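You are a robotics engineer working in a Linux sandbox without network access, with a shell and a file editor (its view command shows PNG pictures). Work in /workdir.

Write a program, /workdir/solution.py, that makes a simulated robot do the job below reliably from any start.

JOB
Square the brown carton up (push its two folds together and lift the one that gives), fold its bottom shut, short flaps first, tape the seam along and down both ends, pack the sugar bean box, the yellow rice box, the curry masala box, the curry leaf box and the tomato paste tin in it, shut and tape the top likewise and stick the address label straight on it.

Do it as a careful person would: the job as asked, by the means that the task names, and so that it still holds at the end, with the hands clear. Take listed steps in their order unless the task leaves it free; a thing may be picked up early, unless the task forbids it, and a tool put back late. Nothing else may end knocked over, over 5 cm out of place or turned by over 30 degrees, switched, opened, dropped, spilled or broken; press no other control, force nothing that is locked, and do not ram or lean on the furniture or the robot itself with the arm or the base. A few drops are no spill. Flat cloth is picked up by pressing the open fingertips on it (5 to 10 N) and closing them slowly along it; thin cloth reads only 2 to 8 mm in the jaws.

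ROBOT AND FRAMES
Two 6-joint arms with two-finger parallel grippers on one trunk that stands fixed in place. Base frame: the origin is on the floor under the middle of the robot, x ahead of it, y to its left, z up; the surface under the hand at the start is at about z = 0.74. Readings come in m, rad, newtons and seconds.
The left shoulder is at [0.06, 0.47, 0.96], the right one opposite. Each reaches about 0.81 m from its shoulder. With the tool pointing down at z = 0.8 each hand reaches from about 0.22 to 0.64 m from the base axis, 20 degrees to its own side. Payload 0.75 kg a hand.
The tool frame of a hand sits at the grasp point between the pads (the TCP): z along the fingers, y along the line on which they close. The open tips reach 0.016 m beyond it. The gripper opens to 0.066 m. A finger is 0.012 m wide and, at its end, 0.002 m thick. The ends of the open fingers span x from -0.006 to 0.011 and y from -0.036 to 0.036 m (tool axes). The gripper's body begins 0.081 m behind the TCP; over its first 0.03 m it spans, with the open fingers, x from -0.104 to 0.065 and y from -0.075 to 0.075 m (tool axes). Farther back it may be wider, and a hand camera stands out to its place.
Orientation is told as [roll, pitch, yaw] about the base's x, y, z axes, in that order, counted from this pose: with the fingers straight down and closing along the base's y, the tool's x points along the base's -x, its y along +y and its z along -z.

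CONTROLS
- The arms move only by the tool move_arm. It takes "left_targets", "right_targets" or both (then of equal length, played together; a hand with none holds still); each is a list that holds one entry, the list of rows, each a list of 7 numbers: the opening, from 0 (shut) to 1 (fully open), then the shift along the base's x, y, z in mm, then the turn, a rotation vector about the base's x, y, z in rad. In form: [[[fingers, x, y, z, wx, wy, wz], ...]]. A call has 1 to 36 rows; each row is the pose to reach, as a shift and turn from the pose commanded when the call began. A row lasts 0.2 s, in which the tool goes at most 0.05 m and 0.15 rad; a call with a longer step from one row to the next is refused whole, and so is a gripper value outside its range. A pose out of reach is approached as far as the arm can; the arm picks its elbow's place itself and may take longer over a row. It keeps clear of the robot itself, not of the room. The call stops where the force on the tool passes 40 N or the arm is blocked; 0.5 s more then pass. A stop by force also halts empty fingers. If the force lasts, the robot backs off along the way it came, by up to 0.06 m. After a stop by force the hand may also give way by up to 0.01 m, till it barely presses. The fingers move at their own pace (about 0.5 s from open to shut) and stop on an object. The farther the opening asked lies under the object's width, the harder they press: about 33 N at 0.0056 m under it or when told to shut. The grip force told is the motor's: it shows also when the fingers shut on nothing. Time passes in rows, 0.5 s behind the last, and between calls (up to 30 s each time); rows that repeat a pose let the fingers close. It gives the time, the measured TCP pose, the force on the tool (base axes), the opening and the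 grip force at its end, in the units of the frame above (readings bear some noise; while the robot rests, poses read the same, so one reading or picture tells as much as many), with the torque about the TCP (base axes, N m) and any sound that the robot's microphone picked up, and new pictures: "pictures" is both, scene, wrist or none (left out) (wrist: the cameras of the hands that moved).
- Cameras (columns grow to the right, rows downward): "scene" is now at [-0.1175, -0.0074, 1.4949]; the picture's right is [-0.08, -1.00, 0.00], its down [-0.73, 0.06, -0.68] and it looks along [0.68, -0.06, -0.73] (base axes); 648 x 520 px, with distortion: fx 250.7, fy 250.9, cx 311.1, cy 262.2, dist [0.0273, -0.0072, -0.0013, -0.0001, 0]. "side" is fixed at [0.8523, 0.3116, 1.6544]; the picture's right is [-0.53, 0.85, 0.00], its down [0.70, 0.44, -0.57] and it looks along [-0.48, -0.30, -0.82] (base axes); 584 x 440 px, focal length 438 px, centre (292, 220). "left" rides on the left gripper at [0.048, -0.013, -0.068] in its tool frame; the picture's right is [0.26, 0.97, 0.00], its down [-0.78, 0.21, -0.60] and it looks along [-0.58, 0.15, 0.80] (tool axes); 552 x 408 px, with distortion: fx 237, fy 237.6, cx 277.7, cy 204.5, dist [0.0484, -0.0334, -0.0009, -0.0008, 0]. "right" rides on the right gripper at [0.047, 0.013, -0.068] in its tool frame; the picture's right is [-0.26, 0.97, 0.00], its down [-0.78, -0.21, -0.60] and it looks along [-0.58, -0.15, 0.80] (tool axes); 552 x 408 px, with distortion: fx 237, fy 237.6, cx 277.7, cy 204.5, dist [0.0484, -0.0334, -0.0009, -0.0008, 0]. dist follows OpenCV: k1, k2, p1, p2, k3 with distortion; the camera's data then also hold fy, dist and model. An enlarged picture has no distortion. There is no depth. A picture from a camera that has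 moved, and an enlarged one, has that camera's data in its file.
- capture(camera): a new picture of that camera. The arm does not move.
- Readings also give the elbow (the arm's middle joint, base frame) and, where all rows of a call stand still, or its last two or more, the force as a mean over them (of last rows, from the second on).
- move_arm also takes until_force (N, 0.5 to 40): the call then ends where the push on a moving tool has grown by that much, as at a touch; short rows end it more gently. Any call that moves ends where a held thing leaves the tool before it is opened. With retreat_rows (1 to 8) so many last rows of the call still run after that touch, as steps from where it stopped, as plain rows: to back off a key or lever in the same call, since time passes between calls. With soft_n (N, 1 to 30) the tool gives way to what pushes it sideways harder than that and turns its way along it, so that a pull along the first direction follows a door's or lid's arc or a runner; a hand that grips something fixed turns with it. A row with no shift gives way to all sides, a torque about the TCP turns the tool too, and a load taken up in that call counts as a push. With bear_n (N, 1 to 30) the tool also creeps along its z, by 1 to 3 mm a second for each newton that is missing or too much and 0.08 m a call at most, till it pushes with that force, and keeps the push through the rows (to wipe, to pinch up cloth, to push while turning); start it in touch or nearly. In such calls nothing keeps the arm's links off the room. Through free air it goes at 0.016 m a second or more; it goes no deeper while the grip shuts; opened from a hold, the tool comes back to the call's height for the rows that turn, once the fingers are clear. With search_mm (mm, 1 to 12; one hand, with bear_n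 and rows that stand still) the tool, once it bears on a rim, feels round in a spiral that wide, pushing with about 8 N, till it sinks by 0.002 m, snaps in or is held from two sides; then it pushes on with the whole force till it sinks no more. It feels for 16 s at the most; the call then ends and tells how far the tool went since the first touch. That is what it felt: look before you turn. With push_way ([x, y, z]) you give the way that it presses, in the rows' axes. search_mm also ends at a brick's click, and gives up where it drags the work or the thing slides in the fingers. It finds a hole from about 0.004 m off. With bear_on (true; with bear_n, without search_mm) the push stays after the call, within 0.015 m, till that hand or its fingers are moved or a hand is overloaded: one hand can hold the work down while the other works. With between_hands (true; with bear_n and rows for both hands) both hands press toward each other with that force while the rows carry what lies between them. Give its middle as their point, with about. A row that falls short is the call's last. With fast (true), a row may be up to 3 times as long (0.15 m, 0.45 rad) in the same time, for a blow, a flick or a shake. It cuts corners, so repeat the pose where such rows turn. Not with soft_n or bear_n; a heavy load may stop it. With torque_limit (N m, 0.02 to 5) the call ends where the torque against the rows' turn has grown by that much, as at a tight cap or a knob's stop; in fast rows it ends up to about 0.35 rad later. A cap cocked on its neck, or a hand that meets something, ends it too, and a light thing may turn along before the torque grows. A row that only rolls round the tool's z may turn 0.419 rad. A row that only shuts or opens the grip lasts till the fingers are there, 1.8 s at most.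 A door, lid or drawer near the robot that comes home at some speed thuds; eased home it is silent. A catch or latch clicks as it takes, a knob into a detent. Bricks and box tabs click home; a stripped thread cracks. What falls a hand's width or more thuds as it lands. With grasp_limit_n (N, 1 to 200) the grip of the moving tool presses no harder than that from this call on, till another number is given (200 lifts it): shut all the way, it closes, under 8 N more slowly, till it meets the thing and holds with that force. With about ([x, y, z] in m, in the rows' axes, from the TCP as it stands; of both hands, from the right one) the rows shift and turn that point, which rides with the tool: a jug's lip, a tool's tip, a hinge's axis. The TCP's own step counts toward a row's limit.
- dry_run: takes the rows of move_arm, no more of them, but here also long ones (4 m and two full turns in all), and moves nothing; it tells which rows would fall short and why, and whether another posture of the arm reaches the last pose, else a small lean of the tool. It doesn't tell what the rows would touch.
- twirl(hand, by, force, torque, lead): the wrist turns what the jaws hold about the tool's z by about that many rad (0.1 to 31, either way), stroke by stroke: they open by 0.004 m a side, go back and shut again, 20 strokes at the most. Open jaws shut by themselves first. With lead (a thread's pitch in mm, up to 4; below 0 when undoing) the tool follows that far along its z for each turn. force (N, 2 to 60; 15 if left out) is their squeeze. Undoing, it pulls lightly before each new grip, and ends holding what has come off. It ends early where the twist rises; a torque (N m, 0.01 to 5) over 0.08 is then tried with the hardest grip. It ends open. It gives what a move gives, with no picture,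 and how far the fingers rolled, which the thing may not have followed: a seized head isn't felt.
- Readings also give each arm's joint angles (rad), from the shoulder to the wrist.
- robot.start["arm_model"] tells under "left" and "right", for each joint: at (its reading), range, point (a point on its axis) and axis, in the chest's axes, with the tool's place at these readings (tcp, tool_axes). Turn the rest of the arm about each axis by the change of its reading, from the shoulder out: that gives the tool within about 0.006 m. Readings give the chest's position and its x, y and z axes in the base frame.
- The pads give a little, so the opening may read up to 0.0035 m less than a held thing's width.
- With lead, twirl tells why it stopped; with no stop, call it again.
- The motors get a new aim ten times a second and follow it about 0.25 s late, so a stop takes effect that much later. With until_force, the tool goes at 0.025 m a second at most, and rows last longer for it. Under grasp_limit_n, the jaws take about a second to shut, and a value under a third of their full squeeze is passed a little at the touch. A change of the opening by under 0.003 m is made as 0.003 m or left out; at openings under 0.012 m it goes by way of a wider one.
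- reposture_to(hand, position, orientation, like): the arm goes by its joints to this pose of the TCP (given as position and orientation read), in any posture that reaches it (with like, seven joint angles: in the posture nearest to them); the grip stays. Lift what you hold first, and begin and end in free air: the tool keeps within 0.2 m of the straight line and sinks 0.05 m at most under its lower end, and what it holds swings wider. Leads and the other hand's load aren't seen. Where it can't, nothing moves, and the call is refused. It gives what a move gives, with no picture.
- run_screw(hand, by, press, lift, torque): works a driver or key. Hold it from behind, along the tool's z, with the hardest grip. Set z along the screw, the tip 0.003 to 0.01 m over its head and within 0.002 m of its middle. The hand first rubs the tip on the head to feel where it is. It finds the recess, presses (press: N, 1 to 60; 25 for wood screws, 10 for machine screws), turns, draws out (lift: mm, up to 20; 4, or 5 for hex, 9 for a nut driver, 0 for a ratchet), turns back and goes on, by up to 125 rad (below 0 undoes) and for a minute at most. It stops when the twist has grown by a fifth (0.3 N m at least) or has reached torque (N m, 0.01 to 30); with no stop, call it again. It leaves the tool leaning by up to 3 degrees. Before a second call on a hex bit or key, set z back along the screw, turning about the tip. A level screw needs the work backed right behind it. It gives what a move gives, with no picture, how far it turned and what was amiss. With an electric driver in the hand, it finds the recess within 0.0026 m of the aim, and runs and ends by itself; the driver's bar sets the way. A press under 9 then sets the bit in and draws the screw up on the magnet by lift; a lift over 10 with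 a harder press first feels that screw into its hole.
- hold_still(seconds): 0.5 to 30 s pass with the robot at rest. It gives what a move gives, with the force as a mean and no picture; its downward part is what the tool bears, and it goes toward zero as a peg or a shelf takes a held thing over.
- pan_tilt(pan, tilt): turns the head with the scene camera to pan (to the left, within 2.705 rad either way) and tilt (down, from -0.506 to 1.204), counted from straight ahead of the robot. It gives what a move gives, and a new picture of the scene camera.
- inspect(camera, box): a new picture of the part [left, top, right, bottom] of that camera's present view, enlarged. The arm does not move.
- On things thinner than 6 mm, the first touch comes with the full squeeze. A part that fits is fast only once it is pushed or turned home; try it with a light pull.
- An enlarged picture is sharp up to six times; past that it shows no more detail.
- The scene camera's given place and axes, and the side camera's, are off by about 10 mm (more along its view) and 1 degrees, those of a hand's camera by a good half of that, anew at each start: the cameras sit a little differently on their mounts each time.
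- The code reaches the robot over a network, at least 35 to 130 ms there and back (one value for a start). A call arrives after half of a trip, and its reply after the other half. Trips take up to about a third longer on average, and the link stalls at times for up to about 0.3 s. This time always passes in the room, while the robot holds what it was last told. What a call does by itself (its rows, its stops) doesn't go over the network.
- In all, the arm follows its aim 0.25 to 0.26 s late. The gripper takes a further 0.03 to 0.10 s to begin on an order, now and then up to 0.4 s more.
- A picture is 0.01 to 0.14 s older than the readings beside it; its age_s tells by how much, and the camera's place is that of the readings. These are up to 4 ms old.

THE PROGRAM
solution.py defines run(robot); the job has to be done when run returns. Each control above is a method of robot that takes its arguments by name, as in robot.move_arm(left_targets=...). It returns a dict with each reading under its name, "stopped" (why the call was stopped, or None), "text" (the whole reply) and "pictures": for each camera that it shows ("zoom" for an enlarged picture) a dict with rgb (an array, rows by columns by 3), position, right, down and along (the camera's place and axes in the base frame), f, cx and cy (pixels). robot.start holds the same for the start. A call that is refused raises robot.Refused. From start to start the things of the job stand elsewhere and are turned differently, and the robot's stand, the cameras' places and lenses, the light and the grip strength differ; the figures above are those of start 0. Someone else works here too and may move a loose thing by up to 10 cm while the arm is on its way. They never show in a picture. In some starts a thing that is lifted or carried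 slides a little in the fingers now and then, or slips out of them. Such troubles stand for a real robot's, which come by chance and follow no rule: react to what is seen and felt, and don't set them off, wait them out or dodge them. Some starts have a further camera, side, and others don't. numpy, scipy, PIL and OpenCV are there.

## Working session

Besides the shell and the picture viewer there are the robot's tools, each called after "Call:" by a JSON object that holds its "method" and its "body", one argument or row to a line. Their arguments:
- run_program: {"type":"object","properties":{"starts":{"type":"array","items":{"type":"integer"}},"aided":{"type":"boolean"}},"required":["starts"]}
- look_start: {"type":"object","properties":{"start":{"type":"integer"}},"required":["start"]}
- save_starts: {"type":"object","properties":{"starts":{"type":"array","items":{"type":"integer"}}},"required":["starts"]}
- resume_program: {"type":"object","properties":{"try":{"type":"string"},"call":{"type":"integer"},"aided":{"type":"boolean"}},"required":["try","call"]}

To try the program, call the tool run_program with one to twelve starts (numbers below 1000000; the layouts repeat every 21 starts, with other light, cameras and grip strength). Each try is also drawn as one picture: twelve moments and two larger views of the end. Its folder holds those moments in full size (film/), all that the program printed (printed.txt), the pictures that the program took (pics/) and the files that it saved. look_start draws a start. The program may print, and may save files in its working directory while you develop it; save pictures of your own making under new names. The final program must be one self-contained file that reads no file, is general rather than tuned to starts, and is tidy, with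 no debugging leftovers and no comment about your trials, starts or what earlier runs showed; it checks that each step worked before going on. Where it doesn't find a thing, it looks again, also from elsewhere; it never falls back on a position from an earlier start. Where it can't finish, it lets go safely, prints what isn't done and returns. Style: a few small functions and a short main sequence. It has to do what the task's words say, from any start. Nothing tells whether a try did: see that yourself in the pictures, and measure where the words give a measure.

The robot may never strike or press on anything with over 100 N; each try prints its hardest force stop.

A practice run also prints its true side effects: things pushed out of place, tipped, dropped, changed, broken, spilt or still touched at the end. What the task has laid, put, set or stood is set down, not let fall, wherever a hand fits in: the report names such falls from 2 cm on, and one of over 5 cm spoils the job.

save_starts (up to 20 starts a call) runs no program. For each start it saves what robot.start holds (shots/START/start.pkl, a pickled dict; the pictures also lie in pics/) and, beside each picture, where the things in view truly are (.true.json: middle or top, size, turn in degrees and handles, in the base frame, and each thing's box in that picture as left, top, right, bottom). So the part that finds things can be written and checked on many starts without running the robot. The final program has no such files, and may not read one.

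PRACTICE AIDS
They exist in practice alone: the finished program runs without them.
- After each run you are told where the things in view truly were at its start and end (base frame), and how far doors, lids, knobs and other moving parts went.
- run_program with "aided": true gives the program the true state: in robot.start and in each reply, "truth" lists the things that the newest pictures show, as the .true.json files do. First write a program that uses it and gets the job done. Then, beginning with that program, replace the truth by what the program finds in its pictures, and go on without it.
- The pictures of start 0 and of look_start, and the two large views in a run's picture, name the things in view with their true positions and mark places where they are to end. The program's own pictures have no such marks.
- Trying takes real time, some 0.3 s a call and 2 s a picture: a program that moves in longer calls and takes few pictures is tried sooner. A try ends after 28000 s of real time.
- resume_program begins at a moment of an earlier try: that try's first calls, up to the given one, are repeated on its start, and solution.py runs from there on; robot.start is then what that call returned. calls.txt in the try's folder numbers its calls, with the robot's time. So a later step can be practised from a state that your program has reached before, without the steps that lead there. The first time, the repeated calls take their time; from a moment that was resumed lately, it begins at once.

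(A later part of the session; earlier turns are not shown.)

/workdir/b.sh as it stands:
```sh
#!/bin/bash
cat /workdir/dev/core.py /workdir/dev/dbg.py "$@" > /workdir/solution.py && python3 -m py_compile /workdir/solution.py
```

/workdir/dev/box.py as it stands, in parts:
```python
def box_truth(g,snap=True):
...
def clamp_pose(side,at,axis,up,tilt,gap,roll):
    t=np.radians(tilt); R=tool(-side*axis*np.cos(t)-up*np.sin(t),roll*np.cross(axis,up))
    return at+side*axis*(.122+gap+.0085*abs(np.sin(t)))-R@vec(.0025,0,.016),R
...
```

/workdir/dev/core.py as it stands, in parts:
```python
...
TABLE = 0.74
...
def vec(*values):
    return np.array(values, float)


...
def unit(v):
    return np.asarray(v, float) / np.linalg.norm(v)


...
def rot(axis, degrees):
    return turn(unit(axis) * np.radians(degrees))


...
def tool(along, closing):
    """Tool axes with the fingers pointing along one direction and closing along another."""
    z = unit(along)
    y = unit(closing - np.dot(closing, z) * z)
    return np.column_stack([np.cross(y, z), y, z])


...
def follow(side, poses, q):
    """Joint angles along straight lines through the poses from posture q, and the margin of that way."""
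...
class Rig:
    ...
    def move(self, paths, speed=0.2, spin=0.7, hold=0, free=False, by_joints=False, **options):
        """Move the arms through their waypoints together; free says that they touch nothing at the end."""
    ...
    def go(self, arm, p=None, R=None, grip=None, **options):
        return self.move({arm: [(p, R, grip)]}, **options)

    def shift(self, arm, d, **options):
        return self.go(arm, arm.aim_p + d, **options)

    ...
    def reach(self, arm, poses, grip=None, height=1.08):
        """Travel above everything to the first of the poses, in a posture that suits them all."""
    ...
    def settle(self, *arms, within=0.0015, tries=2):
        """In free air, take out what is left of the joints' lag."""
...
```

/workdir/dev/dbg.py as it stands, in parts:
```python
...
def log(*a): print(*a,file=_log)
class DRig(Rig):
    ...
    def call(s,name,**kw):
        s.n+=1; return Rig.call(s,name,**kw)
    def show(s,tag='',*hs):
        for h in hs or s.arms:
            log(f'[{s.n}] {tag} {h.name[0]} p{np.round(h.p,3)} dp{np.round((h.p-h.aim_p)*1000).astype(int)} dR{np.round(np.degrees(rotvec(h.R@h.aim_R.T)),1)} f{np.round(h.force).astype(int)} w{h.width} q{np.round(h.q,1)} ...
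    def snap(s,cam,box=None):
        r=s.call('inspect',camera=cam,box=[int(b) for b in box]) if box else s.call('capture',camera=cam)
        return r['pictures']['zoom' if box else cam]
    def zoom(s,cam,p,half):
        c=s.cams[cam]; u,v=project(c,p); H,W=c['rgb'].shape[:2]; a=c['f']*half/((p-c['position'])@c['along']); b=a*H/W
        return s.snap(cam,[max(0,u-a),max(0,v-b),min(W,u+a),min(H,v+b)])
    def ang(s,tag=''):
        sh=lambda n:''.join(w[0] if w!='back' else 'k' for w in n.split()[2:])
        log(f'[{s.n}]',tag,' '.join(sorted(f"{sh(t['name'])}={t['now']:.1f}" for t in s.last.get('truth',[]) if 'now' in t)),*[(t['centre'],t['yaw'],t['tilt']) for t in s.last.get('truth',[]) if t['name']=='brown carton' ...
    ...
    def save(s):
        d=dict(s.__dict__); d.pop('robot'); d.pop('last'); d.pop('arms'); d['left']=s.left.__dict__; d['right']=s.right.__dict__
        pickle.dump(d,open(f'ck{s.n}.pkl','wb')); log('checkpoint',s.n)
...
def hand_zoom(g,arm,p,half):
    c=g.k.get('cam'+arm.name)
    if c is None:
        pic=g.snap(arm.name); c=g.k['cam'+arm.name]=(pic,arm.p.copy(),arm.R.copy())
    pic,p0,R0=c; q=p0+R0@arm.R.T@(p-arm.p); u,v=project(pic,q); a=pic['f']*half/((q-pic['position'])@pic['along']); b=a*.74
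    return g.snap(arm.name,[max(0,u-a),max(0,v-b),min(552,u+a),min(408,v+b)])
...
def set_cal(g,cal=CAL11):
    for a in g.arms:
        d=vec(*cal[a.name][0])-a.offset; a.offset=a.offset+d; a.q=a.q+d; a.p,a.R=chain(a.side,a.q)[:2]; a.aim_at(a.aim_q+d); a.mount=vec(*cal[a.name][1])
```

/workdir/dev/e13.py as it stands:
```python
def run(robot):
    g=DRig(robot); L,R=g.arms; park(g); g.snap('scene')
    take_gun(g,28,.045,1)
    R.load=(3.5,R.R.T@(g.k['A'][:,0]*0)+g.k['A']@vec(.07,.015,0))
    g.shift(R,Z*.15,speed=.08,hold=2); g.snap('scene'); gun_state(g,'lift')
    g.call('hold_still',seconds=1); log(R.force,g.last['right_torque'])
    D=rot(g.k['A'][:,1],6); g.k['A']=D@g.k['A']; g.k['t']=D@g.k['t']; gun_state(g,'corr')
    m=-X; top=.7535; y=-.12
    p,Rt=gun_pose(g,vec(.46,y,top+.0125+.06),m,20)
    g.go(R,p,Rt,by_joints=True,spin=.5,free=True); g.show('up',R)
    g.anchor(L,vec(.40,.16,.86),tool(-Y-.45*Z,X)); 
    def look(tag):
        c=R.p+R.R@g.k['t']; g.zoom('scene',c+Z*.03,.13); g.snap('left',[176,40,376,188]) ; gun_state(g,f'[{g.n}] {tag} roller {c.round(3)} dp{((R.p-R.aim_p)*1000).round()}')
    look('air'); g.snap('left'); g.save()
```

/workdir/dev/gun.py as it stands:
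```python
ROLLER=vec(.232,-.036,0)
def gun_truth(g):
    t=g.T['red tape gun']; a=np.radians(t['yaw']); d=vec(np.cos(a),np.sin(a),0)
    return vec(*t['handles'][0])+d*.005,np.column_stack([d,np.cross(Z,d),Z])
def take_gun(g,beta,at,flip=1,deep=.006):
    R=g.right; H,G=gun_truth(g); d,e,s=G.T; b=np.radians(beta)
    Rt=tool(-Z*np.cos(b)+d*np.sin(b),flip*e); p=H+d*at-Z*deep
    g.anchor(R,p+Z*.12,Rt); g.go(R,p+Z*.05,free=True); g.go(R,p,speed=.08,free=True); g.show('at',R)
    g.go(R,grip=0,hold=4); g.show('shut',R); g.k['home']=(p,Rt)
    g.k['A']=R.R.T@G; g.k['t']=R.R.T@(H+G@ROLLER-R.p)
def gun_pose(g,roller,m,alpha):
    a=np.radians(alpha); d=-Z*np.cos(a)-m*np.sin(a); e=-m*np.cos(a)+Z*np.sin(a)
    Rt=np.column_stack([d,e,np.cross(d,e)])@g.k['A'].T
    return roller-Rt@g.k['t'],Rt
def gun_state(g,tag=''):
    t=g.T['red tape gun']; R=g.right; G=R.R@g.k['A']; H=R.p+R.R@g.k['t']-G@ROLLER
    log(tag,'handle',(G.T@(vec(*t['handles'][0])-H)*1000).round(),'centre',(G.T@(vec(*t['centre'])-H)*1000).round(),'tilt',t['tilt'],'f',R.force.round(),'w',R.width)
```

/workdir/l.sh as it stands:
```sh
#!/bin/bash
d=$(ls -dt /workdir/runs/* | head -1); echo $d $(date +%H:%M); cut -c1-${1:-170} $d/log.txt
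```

Call:
{"method": "resume_program", "body": {
  "try": "015_start11",
  "call": 56,
  "aided": true
}}

```text
start 11: the program ran to its end; ended at 128 s after 26 calls; force stops 0; side effects: none; picture: runs/027_start11/film.png
truly, at the start (base frame, m): brown carton middle [0.376, 0.075, 0.742], turned -90.0 degrees; sugar bean box middle [0.261, 0.299, 0.761], turned -174.0 degrees; brown carton inside top [0.331, 0.075, 0.828], turned -90.0 degrees; yellow rice box middle [0.339, 0.416, 0.761], turned -121.0 degrees; curry masala box middle [0.463, 0.358, 0.755], turned 91.0 degrees; curry leaf box middle [0.564, 0.127, 0.754], turned -107.0 degrees; tomato paste tin middle [0.271, -0.285, 0.759], turned -90.0 degrees; address label middle [0.591, 0.3, 0.815], turned -90.0 degrees; brown carton back wall middle [0.376, -0.095, 0.752], turned to 178.0 degrees (shut 90.0, open 0.0); brown carton back bottom flap middle [0.282, -0.095, 0.752], turned to 0.0 degrees (shut 90.0, open 0.0); brown carton right bottom flap middle [0.286, -0.13, 0.745], turned to -0.0 degrees (shut 90.0, open 0.0); brown carton back top flap middle [0.47, -0.095, 0.752], turned to 0.0 degrees (shut 90.0, open 0.0); brown carton right top flap middle [0.466, -0.13, 0.745], turned to -0.0 degrees (shut 90.0, open 0.0); brown carton front bottom flap middle [0.282, 0.075, 0.742], turned to 0.0 degrees (shut 90.0, open 0.0); brown carton left wall middle [0.376, 0.11, 0.749], turned to 2.0 degrees (shut 90.0, open 0.0); brown carton left bottom flap middle [0.286, 0.11, 0.749], turned to 0.0 degrees (shut 90.0, open 0.0)
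truly, at the end (base frame, m): brown carton middle [0.341, 0.13, 0.742], turned -88.0 degrees; sugar bean box middle [0.261, 0.299, 0.761], turned -174.0 degrees; brown carton inside top [0.297, 0.128, 0.828], turned -88.0 degrees; yellow rice box middle [0.339, 0.416, 0.761], turned -121.0 degrees; curry masala box middle [0.463, 0.358, 0.755], turned 91.0 degrees; curry leaf box middle [0.564, 0.127, 0.754], turned -107.0 degrees; tomato paste tin middle [0.271, -0.285, 0.759], turned -90.0 degrees; address label middle [0.591, 0.3, 0.815], turned -90.0 degrees; brown carton left wall middle [0.339, 0.188, 0.802], turned to 41.7 degrees (shut 90.0, open 0.0); brown carton left top flap middle [0.429, 0.191, 0.802], turned to 0.0 degrees (shut 90.0, open 0.0); brown carton left bottom flap middle [0.249, 0.184, 0.802], turned to 0.0 degrees (shut 90.0, open 0.0); brown carton right wall middle [0.349, -0.055, 0.799], turned to 41.7 degrees (shut 90.0, open 0.0); brown carton front top flap middle [0.435, 0.134, 0.742], turned to 0.7 degrees (shut 90.0, open 0.0); brown carton right top flap middle [0.439, -0.051, 0.799], turned to -0.0 degrees (shut 90.0, open 0.0); brown carton back wall middle [0.346, 0.003, 0.859], turned to 138.3 degrees (shut 90.0, open 0.0); brown carton back top flap middle [0.44, 0.007, 0.859], turned to 0.0 degrees (shut 90.0, open 0.0)
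truly, parts that move: brown carton back wall turns from 90 (shut) to 0 (open) degrees: 178 at the start, 87.5 to 178 on the way, 138.3 at the end; brown carton back bottom flap turns from 90 (shut) to 0 (open) degrees: 0 at the start, 0 to 0 on the way, 0 at the end; brown carton right bottom flap turns from 90 (shut) to 0 (open) degrees: -0 at the start, -0 to -0 on the way, -0 at the end; brown carton back top flap turns from 90 (shut) to 0 (open) degrees: 0 at the start, 0 to 0 on the way, 0 at the end; brown carton right top flap turns from 90 (shut) to 0 (open) degrees: -0 at the start, -0 to -0 on the way, -0 at the end; brown carton front bottom flap turns from 90 (shut) to 0 (open) degrees: 0 at the start, 0 to 0.1 on the way, 0.1 at the end; brown carton left wall turns from 90 (shut) to 0 (open) degrees: 2 at the start, 2 to 92.5 on the way, 41.7 at the end; brown carton left bottom flap turns from 90 (shut) to 0 (open) degrees: 0 at the start, 0 to 0 on the way, 0 at the end
```

```bash
cd /workdir && ./l.sh 220
```

```text
/workdir/runs/027_start11 00:47
[0.386  0.0205 0.8285] [ 0.0499 -0.9986 -0.0166] [ 0.0008 -0.0166  0.9999] [-0.9988 -0.0499  0.    ]
[57]  kbf=0.0 ktf=0.0 kw=87.6 lbf=0.0 ltf=0.0 lw=92.5 rbf=-0.0 rtf=-0.0 rw=92.5 ([0.386, 0.017, 0.742], -87.0, 0)
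left {1: (array([0.4117, 0.4893, 2.1475, 1.6938, 0.8967, 0.5873]), np.float64(0.4755083732470212)), -1: (array([ 0.4183,  0.478 ,  2.1443, -1.4533, -0.8917,  0.6055]), np.float64(0.4196401570472106))} {1: np.float64(0.9)
right {1: (array([ 0.4827,  0.5626,  1.955 , -1.5675, -0.9046,  0.7405]), np.float64(0.37731435178140105)), -1: (array([0.4768, 0.5723, 1.9583, 1.5795, 0.9081, 0.724 ]), np.float64(0.486857755595146))} {1: np.float64(-0.
lag 0 0.0014 [-3.8  2.7  2.2] [-3.3 -3.4  2.7]
lag -0.006 0.0127 [-3.6  9.5  2.2] [ -4.1 -10.7   2.2]
lag -0.007629009496625099 0.0154 [-3.7 12.2  2.4] [ -3.8 -12.8   2.4]
[72]  kbf=0.0 ktf=0.0 kw=87.6 lbf=0.0 ltf=0.0 lw=92.4 rbf=-0.0 rtf=-0.0 rw=92.4 ([0.386, 0.019, 0.742], -87.0, 0)
turn 0.16666666666666666 lag 0.0104 [0.385 0.02  0.829] [ 0.04 -1.   -0.01] [-1.   -0.04  0.  ] [ 0.4  0.3  2.  -1.7 -1.   1.2] [ 0.4  0.4  1.9 -1.7 -1.1  1.2]
turn 0.5 lag 0.0144 [0.384 0.014 0.828] [ 0.04 -1.   -0.02] [-1.   -0.04  0.  ] [ 0.4  0.5  2.  -1.5 -1.3  1.4] [ 0.4  0.6  1.9 -1.6 -1.3  1.5]
turn 0.8333333333333334 lag 0.0135 [0.355 0.029 0.823] [ 0.09 -1.    0.02] [-1.   -0.09  0.  ] [ 0.4  0.5  2.1 -1.2 -1.4  1.8] [ 0.3  0.6  2.  -1.4 -1.4  1.9]
turn 1 lag 0.0036 [0.346 0.052 0.8  ] [ 0.04 -1.    0.04] [-1.   -0.04  0.  ] [ 0.5  0.7  2.1 -1.1 -1.4  1.9] [ 0.4  0.7  2.  -1.3 -1.4  2. ]
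[82]  ftf=0.7 ktf=0.0 kw=138.4 lbf=0.0 ltf=0.0 lw=41.6 rtf=-0.0 rw=41.6 ([0.341, 0.13, 0.742], -88.0, 0)
checkpoint 82
```

```bash
cd /workdir && ls runs/027_start11/pics | tail -8; ls runs/027_start11/film; python3 - <<'E'
import cv2,glob,numpy as np
fs=sorted(glob.glob('/workdir/runs/027_start11/pics/*scene.png'))[-6:]
ims=[cv2.resize(cv2.imread(f)[170:370,170:450],None,fx=1.7,fy=1.7,interpolation=cv2.INTER_CUBIC) for f in fs]
cv2.imwrite('/workdir/tmp/m.png',np.vstack([np.hstack(ims[:3]),np.hstack(ims[3:])]))
E
```

```text
096_scene.json
096_scene.png
098_scene.json
098_scene.png
100_scene.json
100_scene.png
102_scene.json
102_scene.png
00_99s.png
01_99s.png
02_105s.png
03_113s.png
04_119s.png
05_120s.png
06_122s.png
07_123s.png
08_125s.png
09_127s.png
10_128s.png
11_128s.png
```

View /workdir/tmp/m.png

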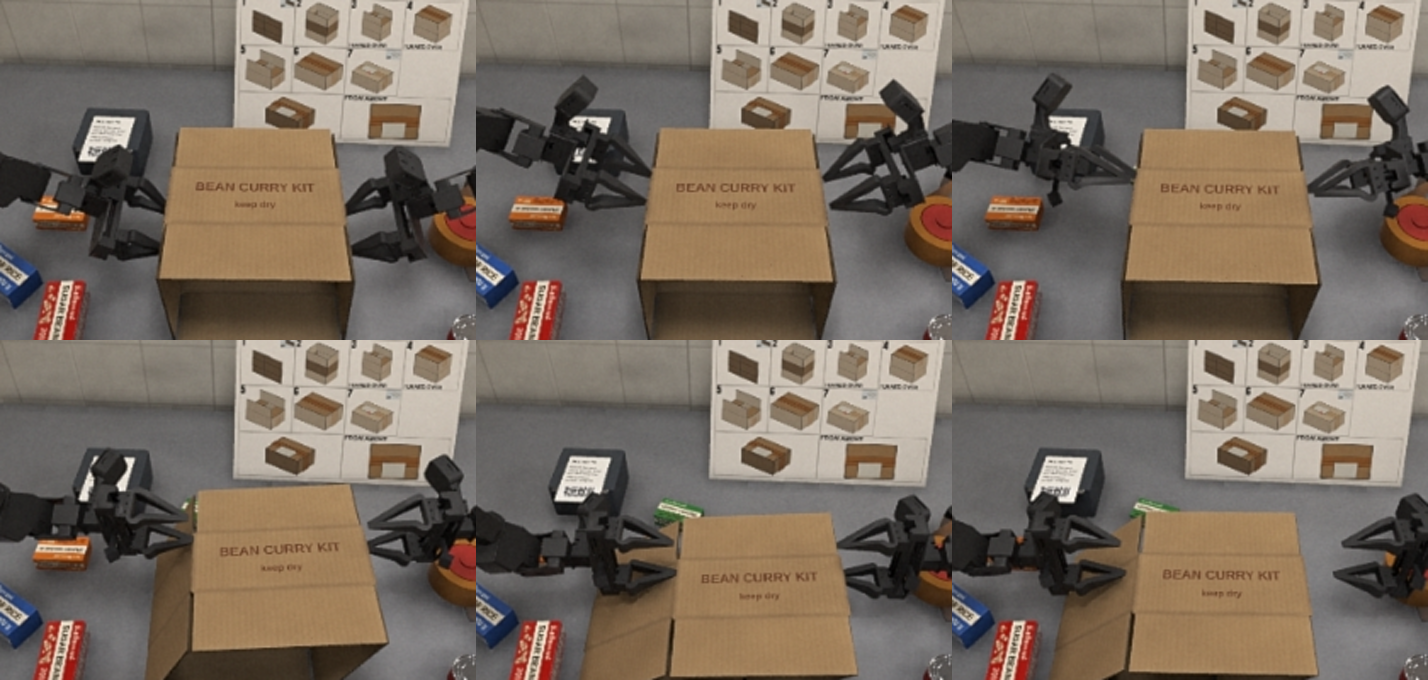

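```bash
cd /workdir && cat > dev/e19.py <<'E'
def run(robot):
    g=DRig(robot,'015_start11/ck56'); L,R=g.arms; set_cal(g)
    O,u,w,b=box_truth(g); u=unit(u*[1,1,0]); roll={L:-1,R:1}
    pose=lambda a,z,gap,tilt=30:clamp_pose(a.side,O+Z*z,u,Z,tilt,gap,roll[a])
    for a in g.arms: g.reach(a,[pose(a,0,.025)],1.)
    g.move({a:[pose(a,0,.012)] for a in g.arms},speed=.05,free=True); g.settle(L,R); g.save()
    def rep(tag):
        o,u_,w,b=box_truth(g); log(tag,'O',o.round(4),'u',u_.round(2),'b',b.round(2),'z',(L.p[2]-O[2]).round(4),(R.p[2]-O[2]).round(4),L.force,R.force)
    for gap in (-.004,-.008,-.014):
        g.move({a:[pose(a,0,gap)] for a in g.arms},speed=.03); rep(f'gap {gap}')
        for z in (.005,.01,.02):
            g.move({a:[pose(a,z,gap)] for a in g.arms},speed=.02); rep(f'  z {z}')
        if gap==-.008: hand_zoom(g,R,R.p+.016*R.R[:,2],.06); g.zoom('scene',O+u*.12,.06)
        g.move({a:[pose(a,0,gap),pose(a,0,.005)] for a in g.arms},speed=.03)
E
./b.sh dev/gun.py dev/box.py dev/e19.py
```

```text
(no output)
```

Call:
{"method": "resume_program", "body": {
  "try": "015_start11",
  "call": 56,
  "aided": true
}}

```text
start 11: the program ran to its end; ended at 136 s after 42 calls; force stops 0; side effects: pk carton right is still touched; picture: runs/028_start11/film.png
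truly, at the start (base frame, m): brown carton middle [0.376, 0.075, 0.742], turned -90.0 degrees; sugar bean box middle [0.261, 0.299, 0.761], turned -174.0 degrees; brown carton inside top [0.331, 0.075, 0.828], turned -90.0 degrees; yellow rice box middle [0.339, 0.416, 0.761], turned -121.0 degrees; curry masala box middle [0.463, 0.358, 0.755], turned 91.0 degrees; curry leaf box middle [0.564, 0.127, 0.754], turned -107.0 degrees; tomato paste tin middle [0.271, -0.285, 0.759], turned -90.0 degrees; address label middle [0.591, 0.3, 0.815], turned -90.0 degrees; brown carton back wall middle [0.376, -0.095, 0.752], turned to 178.0 degrees (shut 90.0, open 0.0); brown carton back bottom flap middle [0.282, -0.095, 0.752], turned to 0.0 degrees (shut 90.0, open 0.0); brown carton right bottom flap middle [0.286, -0.13, 0.745], turned to -0.0 degrees (shut 90.0, open 0.0); brown carton back top flap middle [0.47, -0.095, 0.752], turned to 0.0 degrees (shut 90.0, open 0.0); brown carton right top flap middle [0.466, -0.13, 0.745], turned to -0.0 degrees (shut 90.0, open 0.0); brown carton front bottom flap middle [0.282, 0.075, 0.742], turned to 0.0 degrees (shut 90.0, open 0.0); brown carton left wall middle [0.376, 0.11, 0.749], turned to 2.0 degrees (shut 90.0, open 0.0); brown carton left bottom flap middle [0.286, 0.11, 0.749], turned to 0.0 degrees (shut 90.0, open 0.0)
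truly, at the end (base frame, m): brown carton middle [0.387, -0.004, 0.742], turned -87.0 degrees; sugar bean box middle [0.261, 0.299, 0.761], turned -174.0 degrees; brown carton inside top [0.343, -0.006, 0.828], turned -87.0 degrees; yellow rice box middle [0.339, 0.416, 0.761], turned -121.0 degrees; curry masala box middle [0.463, 0.358, 0.755], turned 91.0 degrees; curry leaf box middle [0.564, 0.127, 0.754], turned -107.0 degrees; tomato paste tin middle [0.271, -0.285, 0.759], turned -90.0 degrees; address label middle [0.591, 0.3, 0.815], turned -90.0 degrees; brown carton right wall middle [0.392, -0.105, 0.826], turned to 104.4 degrees (shut 90.0, open 0.0); brown carton left wall middle [0.381, 0.139, 0.826], turned to 104.4 degrees (shut 90.0, open 0.0); brown carton right top flap middle [0.482, -0.1, 0.826], turned to -0.0 degrees (shut 90.0, open 0.0); brown carton left bottom flap middle [0.291, 0.135, 0.826], turned to 0.0 degrees (shut 90.0, open 0.0); brown carton left top flap middle [0.471, 0.143, 0.826], turned to 0.0 degrees (shut 90.0, open 0.0); brown carton right bottom flap middle [0.302, -0.109, 0.826], turned to -0.0 degrees (shut 90.0, open 0.0); brown carton back wall middle [0.385, 0.038, 0.91], turned to 75.6 degrees (shut 90.0, open 0.0); brown carton back bottom flap middle [0.292, 0.034, 0.91], turned to 0.0 degrees (shut 90.0, open 0.0)
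truly, parts that move: brown carton back wall turns from 90 (shut) to 0 (open) degrees: 178 at the start, 56 to 178 on the way, 75.6 at the end; brown carton back bottom flap turns from 90 (shut) to 0 (open) degrees: 0 at the start, 0 to 0 on the way, 0 at the end; brown carton right bottom flap turns from 90 (shut) to 0 (open) degrees: -0 at the start, -0 to -0 on the way, -0 at the end; brown carton back top flap turns from 90 (shut) to 0 (open) degrees: 0 at the start, 0 to 0 on the way, 0 at the end; brown carton right top flap turns from 90 (shut) to 0 (open) degrees: -0 at the start, -0 to -0 on the way, -0 at the end; brown carton front bottom flap turns from 90 (shut) to 0 (open) degrees: 0 at the start, 0 to 0.1 on the way, 0.1 at the end; brown carton left wall turns from 90 (shut) to 0 (open) degrees: 2 at the start, 2 to 124 on the way, 104.4 at the end; brown carton left bottom flap turns from 90 (shut) to 0 (open) degrees: 0 at the start, 0 to 0 on the way, 0 at the end
```

```bash
cd /workdir && ./l.sh 220
```

```text
/workdir/runs/028_start11 00:49
checkpoint 68
gap -0.004 O [0.386  0.022  0.8285] u [ 0.04 -1.   -0.02] b [-1.   -0.04  0.  ] z 0.0059 0.008 [-2.5  9.1  2.6] [-3.3 -9.4  2. ]
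  z 0.005 O [0.3865 0.022  0.8285] u [ 0.04 -1.   -0.02] b [-1.   -0.04  0.  ] z 0.0121 0.0137 [ 2.8  8.1 -4.7] [-1.3 -9.1 -3.6]
  z 0.01 O [0.3865 0.0215 0.8285] u [ 0.04 -1.   -0.02] b [-1.   -0.04  0.  ] z 0.0188 0.0196 [ 2.9  6.4 -5.6] [ 0.3 -5.4 -2.9]
  z 0.02 O [0.3865 0.0215 0.8285] u [ 0.04 -1.   -0.02] b [-1.   -0.04  0.  ] z 0.0275 0.0319 [ 3.2  4.7 -4. ] [ 4.1 -4.9 -3.9]
gap -0.008 O [0.386  0.0225 0.8285] u [ 0.05 -1.   -0.02] b [-1.   -0.05  0.  ] z 0.0037 0.0063 [-4.1 14.   1.2] [ -3.2 -12.6   3. ]
  z 0.005 O [0.387  0.0215 0.8285] u [ 0.04 -1.   -0.02] b [-1.   -0.04  0.  ] z 0.0095 0.0131 [ 1.8 14.4 -5.9] [  1.6 -14.5  -3.2]
  z 0.01 O [0.387  0.0215 0.8285] u [ 0.04 -1.   -0.02] b [-1.   -0.04  0.  ] z 0.016 0.0189 [ 4.3 13.2 -5.5] [  4.1 -12.6  -3.9]
  z 0.02 O [0.387  0.021  0.8285] u [ 0.04 -1.   -0.02] b [-1.   -0.04  0.  ] z 0.0259 0.0274 [ 4.9  8.9 -4.2] [  0.5 -10.2  -3.8]
gap -0.014 O [0.3845 0.0295 0.8465] u [ 0.05 -0.98 -0.21] b [-1.   -0.05  0.  ] z 0.0033 0.0081 [-3.8  4.4  1.1] [-4.1 -5.2  4. ]
  z 0.005 O [0.3855 0.0275 0.8525] u [ 0.04 -0.97 -0.26] b [-1.   -0.04  0.  ] z 0.0147 0.0197 [ 1.7  1.1 -5. ] [ 2.3 -0.4 -2.6]
  z 0.01 O [0.3855 0.026  0.8535] u [ 0.04 -0.97 -0.26] b [-1.   -0.04  0.  ] z 0.0198 0.0229 [ 4.5 -0.6 -5. ] [-0.6 -1.6 -3. ]
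  z 0.02 O [0.386  0.0225 0.8525] u [ 0.04 -0.97 -0.26] b [-1.   -0.04  0.  ] z 0.0292 0.034 [ 4.8  0.2 -4.2] [ 2.8 -0.3 -3.2]
```

```bash
cd /workdir && ls runs/028_start11/pics | grep zoom | tail -4; python3 - <<'E'
import cv2,glob,numpy as np
fs=sorted(glob.glob('/workdir/runs/028_start11/pics/*zoom.png'))[-2:]
ims=[cv2.resize(cv2.imread(f),(600,460)) for f in fs]
cv2.imwrite('/workdir/tmp/m.png',np.hstack(ims))
E
```

```text
106_zoom.json
106_zoom.png
107_zoom.json
107_zoom.png
```

View /workdir/tmp/m.png

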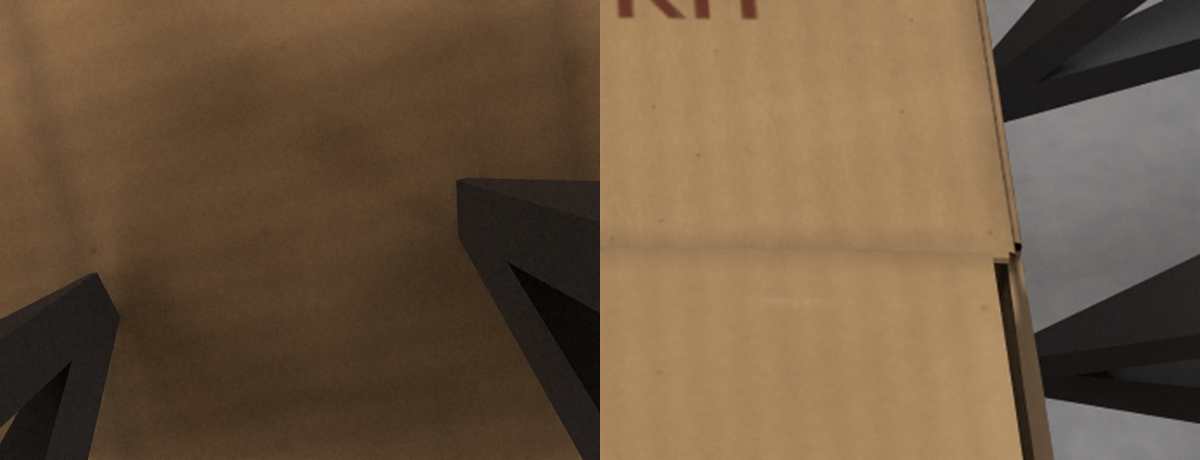

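```bash
cd /workdir && cat > dev/e20.py <<'E'
def run(robot):
    g=DRig(robot,'028_start11/ck68'); L,R=g.arms
    O,u,w,b=box_truth(g); u=unit(u*[1,1,0]); roll={L:-1,R:1}
    pose=lambda a,z,gap,tilt=30:clamp_pose(a.side,O+Z*z,u,Z,tilt,gap,roll[a])
    def rep(tag):
        o,u_,w,b=box_truth(g); log(tag,'O',o.round(4),'u',u_.round(2),'b',b.round(2),'z',(L.p[2]-O[2]).round(4),(R.p[2]-O[2]).round(4),L.force,R.force,L.width)
    for grip,tilt in ((1,10),(0,10)):
        g.move({a:[pose(a,0,.012,tilt)+(grip,)] for a in g.arms},speed=.03,hold=3,free=True); g.settle(L,R)
        g.move({a:[pose(a,0,-.005,tilt)] for a in g.arms},speed=.03); rep(f'grip {grip}')
        g.move({a:[pose(a,.03,-.005,tilt)] for a in g.arms},speed=.1); rep('  up')
        g.move({a:[pose(a,0,-.005,tilt)] for a in g.arms},speed=.1); rep('  down')
    g.move({a:[pose(a,0,.012,30)+(1,)] for a in g.arms},speed=.03,hold=3,free=True)
    # flap pinch
    O,u,w,b=box_truth(g); u=unit(u*[1,1,0]); n=np.cross(Z,u); t=np.radians(30)
    for a in g.arms: g.shift(a,a.side*u*.03+Z*.15)
    P={}
    for a in g.arms:
        Rt=max([tool(n*np.cos(t)-Z*np.sin(t),s*u) for s in (1,-1)],key=lambda R:-R[2,0]); p=O+a.side*u*.12-n*.115+Z*.03; P[a]=(p,Rt)
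        g.reach(a,[(p-Rt[:,2]*.06,Rt),(p,Rt)],.5); g.go(a,p,speed=.05,free=True)
    g.settle(L,R); g.snap('scene'); g.snap('left'); g.snap('right'); g.save()
    g.move({a:[(None,None,0)] for a in g.arms},hold=4); rep('pinch')
    g.move({a:[(P[a][0]+Z*.04,)] for a in g.arms},speed=.05); rep('  up'); g.call('hold_still',seconds=5); rep('  5s'); g.save()
E
./b.sh dev/gun.py dev/box.py dev/e20.py
```

```text
(no output)
```

Call:
{"method": "resume_program", "body": {
  "try": "028_start11",
  "call": 68,
  "aided": true
}}

```text
start 11: the program ran to its end; ended at 166 s after 43 calls; force stops 0; side effects: pk carton left bottom is still touched; pk carton right bottom is still touched; picture: runs/029_start11/film.png
truly, at the start (base frame, m): brown carton middle [0.376, 0.075, 0.742], turned -90.0 degrees; sugar bean box middle [0.261, 0.299, 0.761], turned -174.0 degrees; brown carton inside top [0.331, 0.075, 0.828], turned -90.0 degrees; yellow rice box middle [0.339, 0.416, 0.761], turned -121.0 degrees; curry masala box middle [0.463, 0.358, 0.755], turned 91.0 degrees; curry leaf box middle [0.564, 0.127, 0.754], turned -107.0 degrees; tomato paste tin middle [0.271, -0.285, 0.759], turned -90.0 degrees; address label middle [0.591, 0.3, 0.815], turned -90.0 degrees; brown carton back wall middle [0.376, -0.095, 0.752], turned to 178.0 degrees (shut 90.0, open 0.0); brown carton back bottom flap middle [0.282, -0.095, 0.752], turned to 0.0 degrees (shut 90.0, open 0.0); brown carton right bottom flap middle [0.286, -0.13, 0.745], turned to -0.0 degrees (shut 90.0, open 0.0); brown carton back top flap middle [0.47, -0.095, 0.752], turned to 0.0 degrees (shut 90.0, open 0.0); brown carton right top flap middle [0.466, -0.13, 0.745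], turned to -0.0 degrees (shut 90.0, open 0.0); brown carton front bottom flap middle [0.282, 0.075, 0.742], turned to 0.0 degrees (shut 90.0, open 0.0); brown carton left wall middle [0.376, 0.11, 0.749], turned to 2.0 degrees (shut 90.0, open 0.0); brown carton left bottom flap middle [0.286, 0.11, 0.749], turned to 0.0 degrees (shut 90.0, open 0.0)
truly, at the end (base frame, m): brown carton middle [0.394, 0.024, 0.782], turned -87.0 degrees; sugar bean box middle [0.261, 0.299, 0.761], turned -174.0 degrees; brown carton inside top [0.348, 0.021, 0.868], turned -87.0 degrees; yellow rice box middle [0.339, 0.416, 0.761], turned -121.0 degrees; curry masala box middle [0.463, 0.358, 0.755], turned 91.0 degrees; curry leaf box middle [0.573, 0.131, 0.754], turned -98.0 degrees; address label middle [0.591, 0.3, 0.815], turned -90.0 degrees; brown carton right bottom flap middle [0.309, -0.101, 0.867], turned to 1.3 degrees (shut 90.0, open 0.0); brown carton left bottom flap middle [0.297, 0.141, 0.869], turned to 0.6 degrees (shut 90.0, open 0.0); brown carton right wall middle [0.399, -0.097, 0.868], turned to 90.4 degrees (shut 90.0, open 0.0); brown carton left wall middle [0.386, 0.146, 0.87], turned to 90.4 degrees (shut 90.0, open 0.0); brown carton back bottom flap middle [0.298, 0.02, 0.955], turned to 0.0 degrees (shut 90.0, open 0.0); brown carton front bottom flap middle [0.3, 0.02, 0.782], turned to 0.9 degrees (shut 90.0, open 0.0); brown carton back wall middle [0.392, 0.025, 0.956], turned to 89.6 degrees (shut 90.0, open 0.0); brown carton right top flap middle [0.489, -0.092, 0.869], turned to -0.0 degrees (shut 90.0, open 0.0); brown carton left top flap middle [0.476, 0.151, 0.871], turned to 0.0 degrees (shut 90.0, open 0.0)
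truly, parts that move: brown carton back wall turns from 90 (shut) to 0 (open) degrees: 178 at the start, 87.2 to 178 on the way, 89.6 at the end; brown carton back bottom flap turns from 90 (shut) to 0 (open) degrees: 0 at the start, 0 to 0 on the way, 0 at the end; brown carton right bottom flap turns from 90 (shut) to 0 (open) degrees: -0 at the start, -0 to 1.3 on the way, 1.3 at the end; brown carton back top flap turns from 90 (shut) to 0 (open) degrees: 0 at the start, 0 to 0 on the way, 0 at the end; brown carton right top flap turns from 90 (shut) to 0 (open) degrees: -0 at the start, -0 to -0 on the way, -0 at the end; brown carton front bottom flap turns from 90 (shut) to 0 (open) degrees: 0 at the start, 0 to 0.9 on the way, 0.9 at the end; brown carton left wall turns from 90 (shut) to 0 (open) degrees: 2 at the start, 2 to 92.8 on the way, 90.4 at the end; brown carton left bottom flap turns from 90 (shut) to 0 (open) degrees: 0 at the start, 0 to 1.6 on the way, 0.6 at the end
```

```bash
cd /workdir && ./l.sh 220
```

```text
/workdir/runs/029_start11 00:51
grip 1 O [0.39   0.0225 0.8285] u [ 0.05 -1.   -0.02] b [-1.   -0.05  0.  ] z 0.003 0.003 [-4.2 17.1  5.5] [ -5.5 -15.9   6.9] 0.0658
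  up O [0.3915 0.0235 0.858 ] u [ 0.06 -1.   -0.02] b [-1.   -0.06  0.  ] z 0.0323 0.0333 [ 3.8 11.8 -6. ] [  3.7 -10.7  -5.1] 0.0658
  down O [0.389  0.0215 0.8285] u [ 0.05 -1.   -0.02] b [-1.   -0.05  0.  ] z 0.0036 0.003 [-3.5 16.1  6.7] [ -4.2 -14.7   5.6] 0.0658
grip 0 O [0.4145 0.026  0.8285] u [ 0.16 -0.99 -0.02] b [-0.99 -0.16  0.  ] z 0.0059 0.0036 [-5.1 16.2  7.9] [ -5.9 -16.1   6.2] 0.0
  up O [0.4155 0.0275 0.858 ] u [ 0.18 -0.98  0.  ] b [-0.98 -0.18  0.  ] z 0.033 0.0347 [ 3.4  8.9 -5.4] [ 4.6 -8.5 -5.8] 0.0
  down O [0.4135 0.026  0.828 ] u [ 0.16 -0.99 -0.02] b [-0.99 -0.16  0.  ] z 0.0055 0.0026 [-6.3 13.8  6.9] [ -3.8 -14.6   6. ] 0.0
checkpoint 105
pinch O [0.393 0.028 0.829] u [ 0.05 -1.   -0.02] b [-1.   -0.05 -0.01] z 0.0313 0.0307 [ 0.1 -3.5  0.1] [-0.3  3.3  0.9] 0.0024
  up O [0.393 0.025 0.867] u [ 0.05 -1.   -0.02] b [-1.   -0.05 -0.01] z 0.0693 0.0683 [ 0.8  1.6 -5.5] [-0.1 -0.6 -4. ] 0.0024
  5s O [0.393  0.0245 0.869 ] u [ 0.05 -1.   -0.02] b [-1.   -0.05 -0.01] z 0.0718 0.0702 [ 0.7  1.7 -4.3] [ 0.9 -1.4 -3.2] 0.0024
checkpoint 111
```

```bash
cd /workdir
cat > dev/e21.py <<'E'
def run(robot):
    g=DRig(robot,'029_start11/ck111'); L,R=g.arms
    O,u,w,b=box_truth(g); u=unit(u*[1,1,0]); P={a:(a.aim_p-O,a.aim_R) for a in g.arms}
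    O1=vec(.376,-.02,0); yaw=-np.degrees(np.arctan2(u[0],-u[1]))
    def pose(a,f,clear):
        t=f*np.pi/2; Q=rot(Z,yaw*f)@rot(-u,90*f); o=O+(O1-O)*f; o[2]=TABLE+clear+.137*np.sin(t)+.087*np.cos(t)
        return o+Q@P[a][0],Q@P[a][1]
    way=[(f,.05-.035*f) for f in np.linspace(0,1,7)]+[(1,0)]
    for a in g.arms: log(follow(a.side,[pose(a,*k) for k in way],a.aim_q))
    for k in range(0,8,2):
        g.move({a:[pose(a,*s) for s in way[k:k+2]] for a in g.arms},speed=.1,spin=.5); log(*[v.round(3) for v in box_truth(g)]); g.ang()
    g.show(); g.move({a:[(None,None,.4)] for a in g.arms},hold=2); g.move({a:[(a.aim_p-a.aim_R[:,2]*.05,)] for a in g.arms},speed=.08)
    log(*[v.round(3) for v in box_truth(g)]); g.ang(); g.save()
E
./b.sh dev/gun.py dev/box.py dev/e21.py
```

```text
(no output)
```

Call:
{"method": "resume_program", "body": {
  "try": "029_start11",
  "call": 111,
  "aided": true
}}

```text
start 11: the program ran to its end; ended at 174 s after 12 calls; force stops 0; side effects: none; picture: runs/030_start11/film.png
truly, at the start (base frame, m): brown carton middle [0.376, 0.075, 0.742], turned -90.0 degrees; sugar bean box middle [0.261, 0.299, 0.761], turned -174.0 degrees; brown carton inside top [0.331, 0.075, 0.828], turned -90.0 degrees; yellow rice box middle [0.339, 0.416, 0.761], turned -121.0 degrees; curry masala box middle [0.463, 0.358, 0.755], turned 91.0 degrees; curry leaf box middle [0.564, 0.127, 0.754], turned -107.0 degrees; tomato paste tin middle [0.271, -0.285, 0.759], turned -90.0 degrees; address label middle [0.591, 0.3, 0.815], turned -90.0 degrees; brown carton back wall middle [0.376, -0.095, 0.752], turned to 178.0 degrees (shut 90.0, open 0.0); brown carton back bottom flap middle [0.282, -0.095, 0.752], turned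 to 0.0 degrees (shut 90.0, open 0.0); brown carton right bottom flap middle [0.286, -0.13, 0.745], turned to -0.0 degrees (shut 90.0, open 0.0); brown carton back top flap middle [0.47, -0.095, 0.752], turned to 0.0 degrees (shut 90.0, open 0.0); brown carton right top flap middle [0.466, -0.13, 0.745], turned to -0.0 degrees (shut 90.0, open 0.0); brown carton front bottom flap middle [0.282, 0.075, 0.742], turned to 0.0 degrees (shut 90.0, open 0.0); brown carton left wall middle [0.376, 0.11, 0.749], turned to 2.0 degrees (shut 90.0, open 0.0); brown carton left bottom flap middle [0.286, 0.11, 0.749], turned to 0.0 degrees (shut 90.0, open 0.0)
truly, at the end (base frame, m): brown carton middle [0.382, -0.001, 0.876], turned -95.0 degrees; sugar bean box middle [0.261, 0.299, 0.761], turned -174.0 degrees; brown carton inside top [0.469, -0.009, 0.921], turned -95.0 degrees; yellow rice box middle [0.339, 0.416, 0.761], turned -121.0 degrees; curry masala box middle [0.463, 0.358, 0.755], turned 91.0 degrees; curry leaf box middle [0.587, 0.131, 0.754], turned -82.0 degrees; tomato paste tin middle [0.271, -0.285, 0.759], turned -90.0 degrees; address label middle [0.591, 0.3, 0.815], turned -90.0 degrees; brown carton front bottom flap middle [0.383, -0.002, 0.97], turned to 0.9 degrees (shut 90.0, open 0.0); brown carton left bottom flap middle [0.479, 0.111, 0.966], turned to 1.1 degrees (shut 90.0, open 0.0); brown carton right bottom flap middle [0.458, -0.132, 0.966], turned to -0.6 degrees (shut 90.0, open 0.0); brown carton left wall middle [0.479, 0.111, 0.876], turned to 89.3 degrees (shut 90.0, open 0.0); brown carton right wall middle [0.458, -0.131, 0.876], turned to 89.3 degrees (shut 90.0, open 0.0); brown carton back bottom flap middle [0.555, -0.018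, 0.97], turned to -0.0 degrees (shut 90.0, open 0.0); brown carton back wall middle [0.555, -0.018, 0.876], turned to 90.7 degrees (shut 90.0, open 0.0); brown carton left top flap middle [0.479, 0.111, 0.787], turned to -0.0 degrees (shut 90.0, open 0.0)
truly, parts that move: brown carton back wall turns from 90 (shut) to 0 (open) degrees: 178 at the start, 87.2 to 178 on the way, 90.7 at the end; brown carton back bottom flap turns from 90 (shut) to 0 (open) degrees: 0 at the start, 0 to 0 on the way, -0 at the end; brown carton right bottom flap turns from 90 (shut) to 0 (open) degrees: -0 at the start, -0.6 to 1.1 on the way, -0.6 at the end; brown carton back top flap turns from 90 (shut) to 0 (open) degrees: 0 at the start, 0 to 0 on the way, 0 at the end; brown carton right top flap turns from 90 (shut) to 0 (open) degrees: -0 at the start, -0 to -0 on the way, 0 at the end; brown carton front bottom flap turns from 90 (shut) to 0 (open) degrees: 0 at the start, 0 to 0.9 on the way, 0.9 at the end; brown carton left wall turns from 90 (shut) to 0 (open) degrees: 2 at the start, 2 to 92.8 on the way, 89.3 at the end; brown carton left bottom flap turns from 90 (shut) to 0 (open) degrees: 0 at the start, 0 to 3.9 on the way, 1.1 at the end
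```

```bash
cd /workdir && ./l.sh 220 | grep -v array
```

```text
/workdir/runs/030_start11 00:53
[0.389 0.017 0.902] [ 0.036 -0.999 -0.018] [ 0.259 -0.008  0.966] [-0.965 -0.04   0.259]
[114]  fbf=0.9 kbf=0.0 kw=89.7 lbf=0.4 lw=90.3 rbf=0.7 rtf=-0.0 rw=90.3 ([0.367, 0.016, 0.818], -88.0, 15)
[0.382 0.004 0.929] [ 0.019 -1.     0.005] [0.702 0.018 0.712] [-0.712 -0.01   0.702]
[116]  fbf=0.9 kbf=0.0 kw=90.8 lbf=0.8 lw=89.2 rbf=0.5 rtf=-0.0 rw=89.2 ([0.321, 0.002, 0.867], -88.0, 45)
[117]  text: ['right hand out of reach, approached as far as the arm can: row 2 (row 2: joint 4 at its end (1 is at the shoulder); short by 0.005 m and 0.07 rad)']
[ 0.38  -0.002  0.926] [-0.009 -1.    -0.007] [ 0.813 -0.012  0.582] [-0.582  0.     0.813]
[118]  fbf=0.9 kbf=0.0 kw=89.1 lbf=1.2 lw=90.9 rbf=1.0 rtf=-0.0 rw=90.9 ([0.309, -0.003, 0.876], -90.0, 55)
[119]  text: ['right hand out of reach, approached as far as the arm can: row 1 (row 1: joint 4 at its end (1 is at the shoulder); short by 0.007 m and 0.087 rad)']
[ 0.384 -0.004  0.916] [-0.061 -0.998  0.021] [ 0.847 -0.041  0.53 ] [-0.528  0.05   0.848]
[120]  fbf=0.9 kbf=0.0 kw=88.2 lbf=3.9 lw=91.8 rbf=-0.5 rtf=-0.0 rw=91.8 ([0.31, -0.005, 0.871], -92.0, 58)
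[120]  l p[0.355 0.116 1.029] dp[0 0 0] dR[0. 0. 0.] f[-5  6 -4] w0.0024 q[ 0.9  0.4  1.2  3.1 -1.6 -2.2]
[120]  r p[ 0.344 -0.123  1.033] dp[0 0 0] dR[0. 0. 0.] f[-4 -4 -4] w0.0024 q[ 0.9  0.3  1.3  3.  -1.5 -2.2]
[ 0.468 -0.01   0.876] [-0.1   -0.995  0.   ] [ 0.995 -0.1   -0.   ] [0. 0. 1.]
[123]  fbf=0.9 kbf=-0.0 kw=90.7 lbf=1.1 ltf=-0.0 lw=89.3 rbf=-0.6 rw=89.3 ([0.382, -0.001, 0.876], -95.0, 90)
checkpoint 123
```

```bash
cd /workdir && cat > dev/e22.py <<'E'
def run(robot):
    g=DRig(robot,'030_start11/ck123'); L,R=g.arms
    O,u,w,b=box_truth(g); u=unit(u*[1,1,0]); w=np.cross(Z,u)
    def pose(a,th,r=.055,tilt=40,off=0):
        out=a.side*u; t=np.radians(th); k=np.radians(tilt); H=O+out*.12+Z*.046
        Rt=tool(-Z*np.cos(k)-out*np.sin(k),-a.side*np.cross(out,Z)*-1); 
        if Rt[2,0]>0: Rt=Rt@rot(Z,180)
        return H+r*(Z*np.cos(t)-out*np.sin(t))+(.006+off)*(out*np.cos(t)+Z*np.sin(t))-.016*Rt[:,2],Rt
    for a in g.arms: g.reach(a,[pose(a,0,off=.02),pose(a,90)],0,height=1.1)
    def arc(t0,t1,arms=g.arms): g.move({a:[pose(a,t) for t in np.linspace(t0,t1,int(abs(t1-t0)/12)+2)] for a in arms},speed=.1)
    def look(tag): g.snap('scene'); g.ang(f'{tag} t={g.t:.1f} {L.force.round()} {R.force.round()}')
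    g.save()
    arc(0,90); look('90'); arc(90,20); look('rel')
    arc(20,110); look('110'); arc(110,40); look('rel')
    arc(40,125); look('125'); g.zoom('scene',O+Z*.05,.25); g.call('hold_still',seconds=5);  arc(125,50); look('rel 5s')
    arc(50,125); g.call('hold_still',seconds=20);  arc(125,50); look('rel 20s')
    g.call('hold_still',seconds=20); look('later'); g.save()
E
./b.sh dev/gun.py dev/box.py dev/e22.py
```

```text
(no output)
```

Call:
{"method": "resume_program", "body": {
  "try": "030_start11",
  "call": 123,
  "aided": true
}}

```text
start 11: the program ran to its end; ended at 261 s after 29 calls; force stops 0; side effects: none; picture: runs/031_start11/film.png
truly, at the start (base frame, m): brown carton middle [0.376, 0.075, 0.742], turned -90.0 degrees; sugar bean box middle [0.261, 0.299, 0.761], turned -174.0 degrees; brown carton inside top [0.331, 0.075, 0.828], turned -90.0 degrees; yellow rice box middle [0.339, 0.416, 0.761], turned -121.0 degrees; curry masala box middle [0.463, 0.358, 0.755], turned 91.0 degrees; curry leaf box middle [0.564, 0.127, 0.754], turned -107.0 degrees; tomato paste tin middle [0.271, -0.285, 0.759], turned -90.0 degrees; address label middle [0.591, 0.3, 0.815], turned -90.0 degrees; brown carton back wall middle [0.376, -0.095, 0.752], turned to 178.0 degrees (shut 90.0, open 0.0); brown carton back bottom flap middle [0.282, -0.095, 0.752], turned to 0.0 degrees (shut 90.0, open 0.0); brown carton right bottom flap middle [0.286, -0.13, 0.745], turned to -0.0 degrees (shut 90.0, open 0.0); brown carton back top flap middle [0.47, -0.095, 0.752], turned to 0.0 degrees (shut 90.0, open 0.0); brown carton right top flap middle [0.466, -0.13, 0.745], turned to -0.0 degrees (shut 90.0, open 0.0);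 brown carton front bottom flap middle [0.282, 0.075, 0.742], turned to 0.0 degrees (shut 90.0, open 0.0); brown carton left wall middle [0.376, 0.11, 0.749], turned to 2.0 degrees (shut 90.0, open 0.0); brown carton left bottom flap middle [0.286, 0.11, 0.749], turned to 0.0 degrees (shut 90.0, open 0.0)
truly, at the end (base frame, m): brown carton middle [0.383, 0.002, 0.876], turned -95.0 degrees; sugar bean box middle [0.261, 0.299, 0.761], turned -174.0 degrees; brown carton inside top [0.469, -0.006, 0.921], turned -95.0 degrees; yellow rice box middle [0.339, 0.416, 0.761], turned -121.0 degrees; curry masala box middle [0.463, 0.358, 0.755], turned 91.0 degrees; curry leaf box middle [0.587, 0.131, 0.754], turned -82.0 degrees; tomato paste tin middle [0.271, -0.285, 0.759], turned -90.0 degrees; address label middle [0.591, 0.3, 0.815], turned -90.0 degrees; brown carton right bottom flap middle [0.463, -0.087, 0.932], turned to 77.8 degrees (shut 90.0, open 0.0); brown carton left bottom flap middle [0.476, 0.072, 0.933], turned to 77.2 degrees (shut 90.0, open 0.0); brown carton right wall middle [0.458, -0.129, 0.876], turned to 88.8 degrees (shut 90.0, open 0.0); brown carton left wall middle [0.481, 0.114, 0.876], turned to 88.8 degrees (shut 90.0, open 0.0); brown carton front bottom flap middle [0.384, 0.002, 0.97], turned to 0.9 degrees (shut 90.0, open 0.0); brown carton back bottom flap middle [0.556, -0.017, 0.97], turned to -0.0 degrees (shut 90.0, open 0.0); brown carton back wall middle [0.556, -0.017, 0.876], turned to 91.2 degrees (shut 90.0, open 0.0); brown carton right top flap middle [0.458, -0.129, 0.787], turned to 0.0 degrees (shut 90.0, open 0.0)
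truly, parts that move: brown carton back wall turns from 90 (shut) to 0 (open) degrees: 178 at the start, 88.2 to 178 on the way, 91.2 at the end; brown carton back bottom flap turns from 90 (shut) to 0 (open) degrees: 0 at the start, 0 to 0 on the way, -0 at the end; brown carton right bottom flap turns from 90 (shut) to 0 (open) degrees: -0 at the start, -0.6 to 128.4 on the way, 77.8 at the end; brown carton back top flap turns from 90 (shut) to 0 (open) degrees: 0 at the start, 0 to 0 on the way, 0 at the end; brown carton right top flap turns from 90 (shut) to 0 (open) degrees: -0 at the start, -0 to -0 on the way, 0 at the end; brown carton front bottom flap turns from 90 (shut) to 0 (open) degrees: 0 at the start, 0 to 0.9 on the way, 0.9 at the end; brown carton left wall turns from 90 (shut) to 0 (open) degrees: 2 at the start, 2 to 91.8 on the way, 88.8 at the end; brown carton left bottom flap turns from 90 (shut) to 0 (open) degrees: 0 at the start, 0 to 127.6 on the way, 77.2 at the end
```

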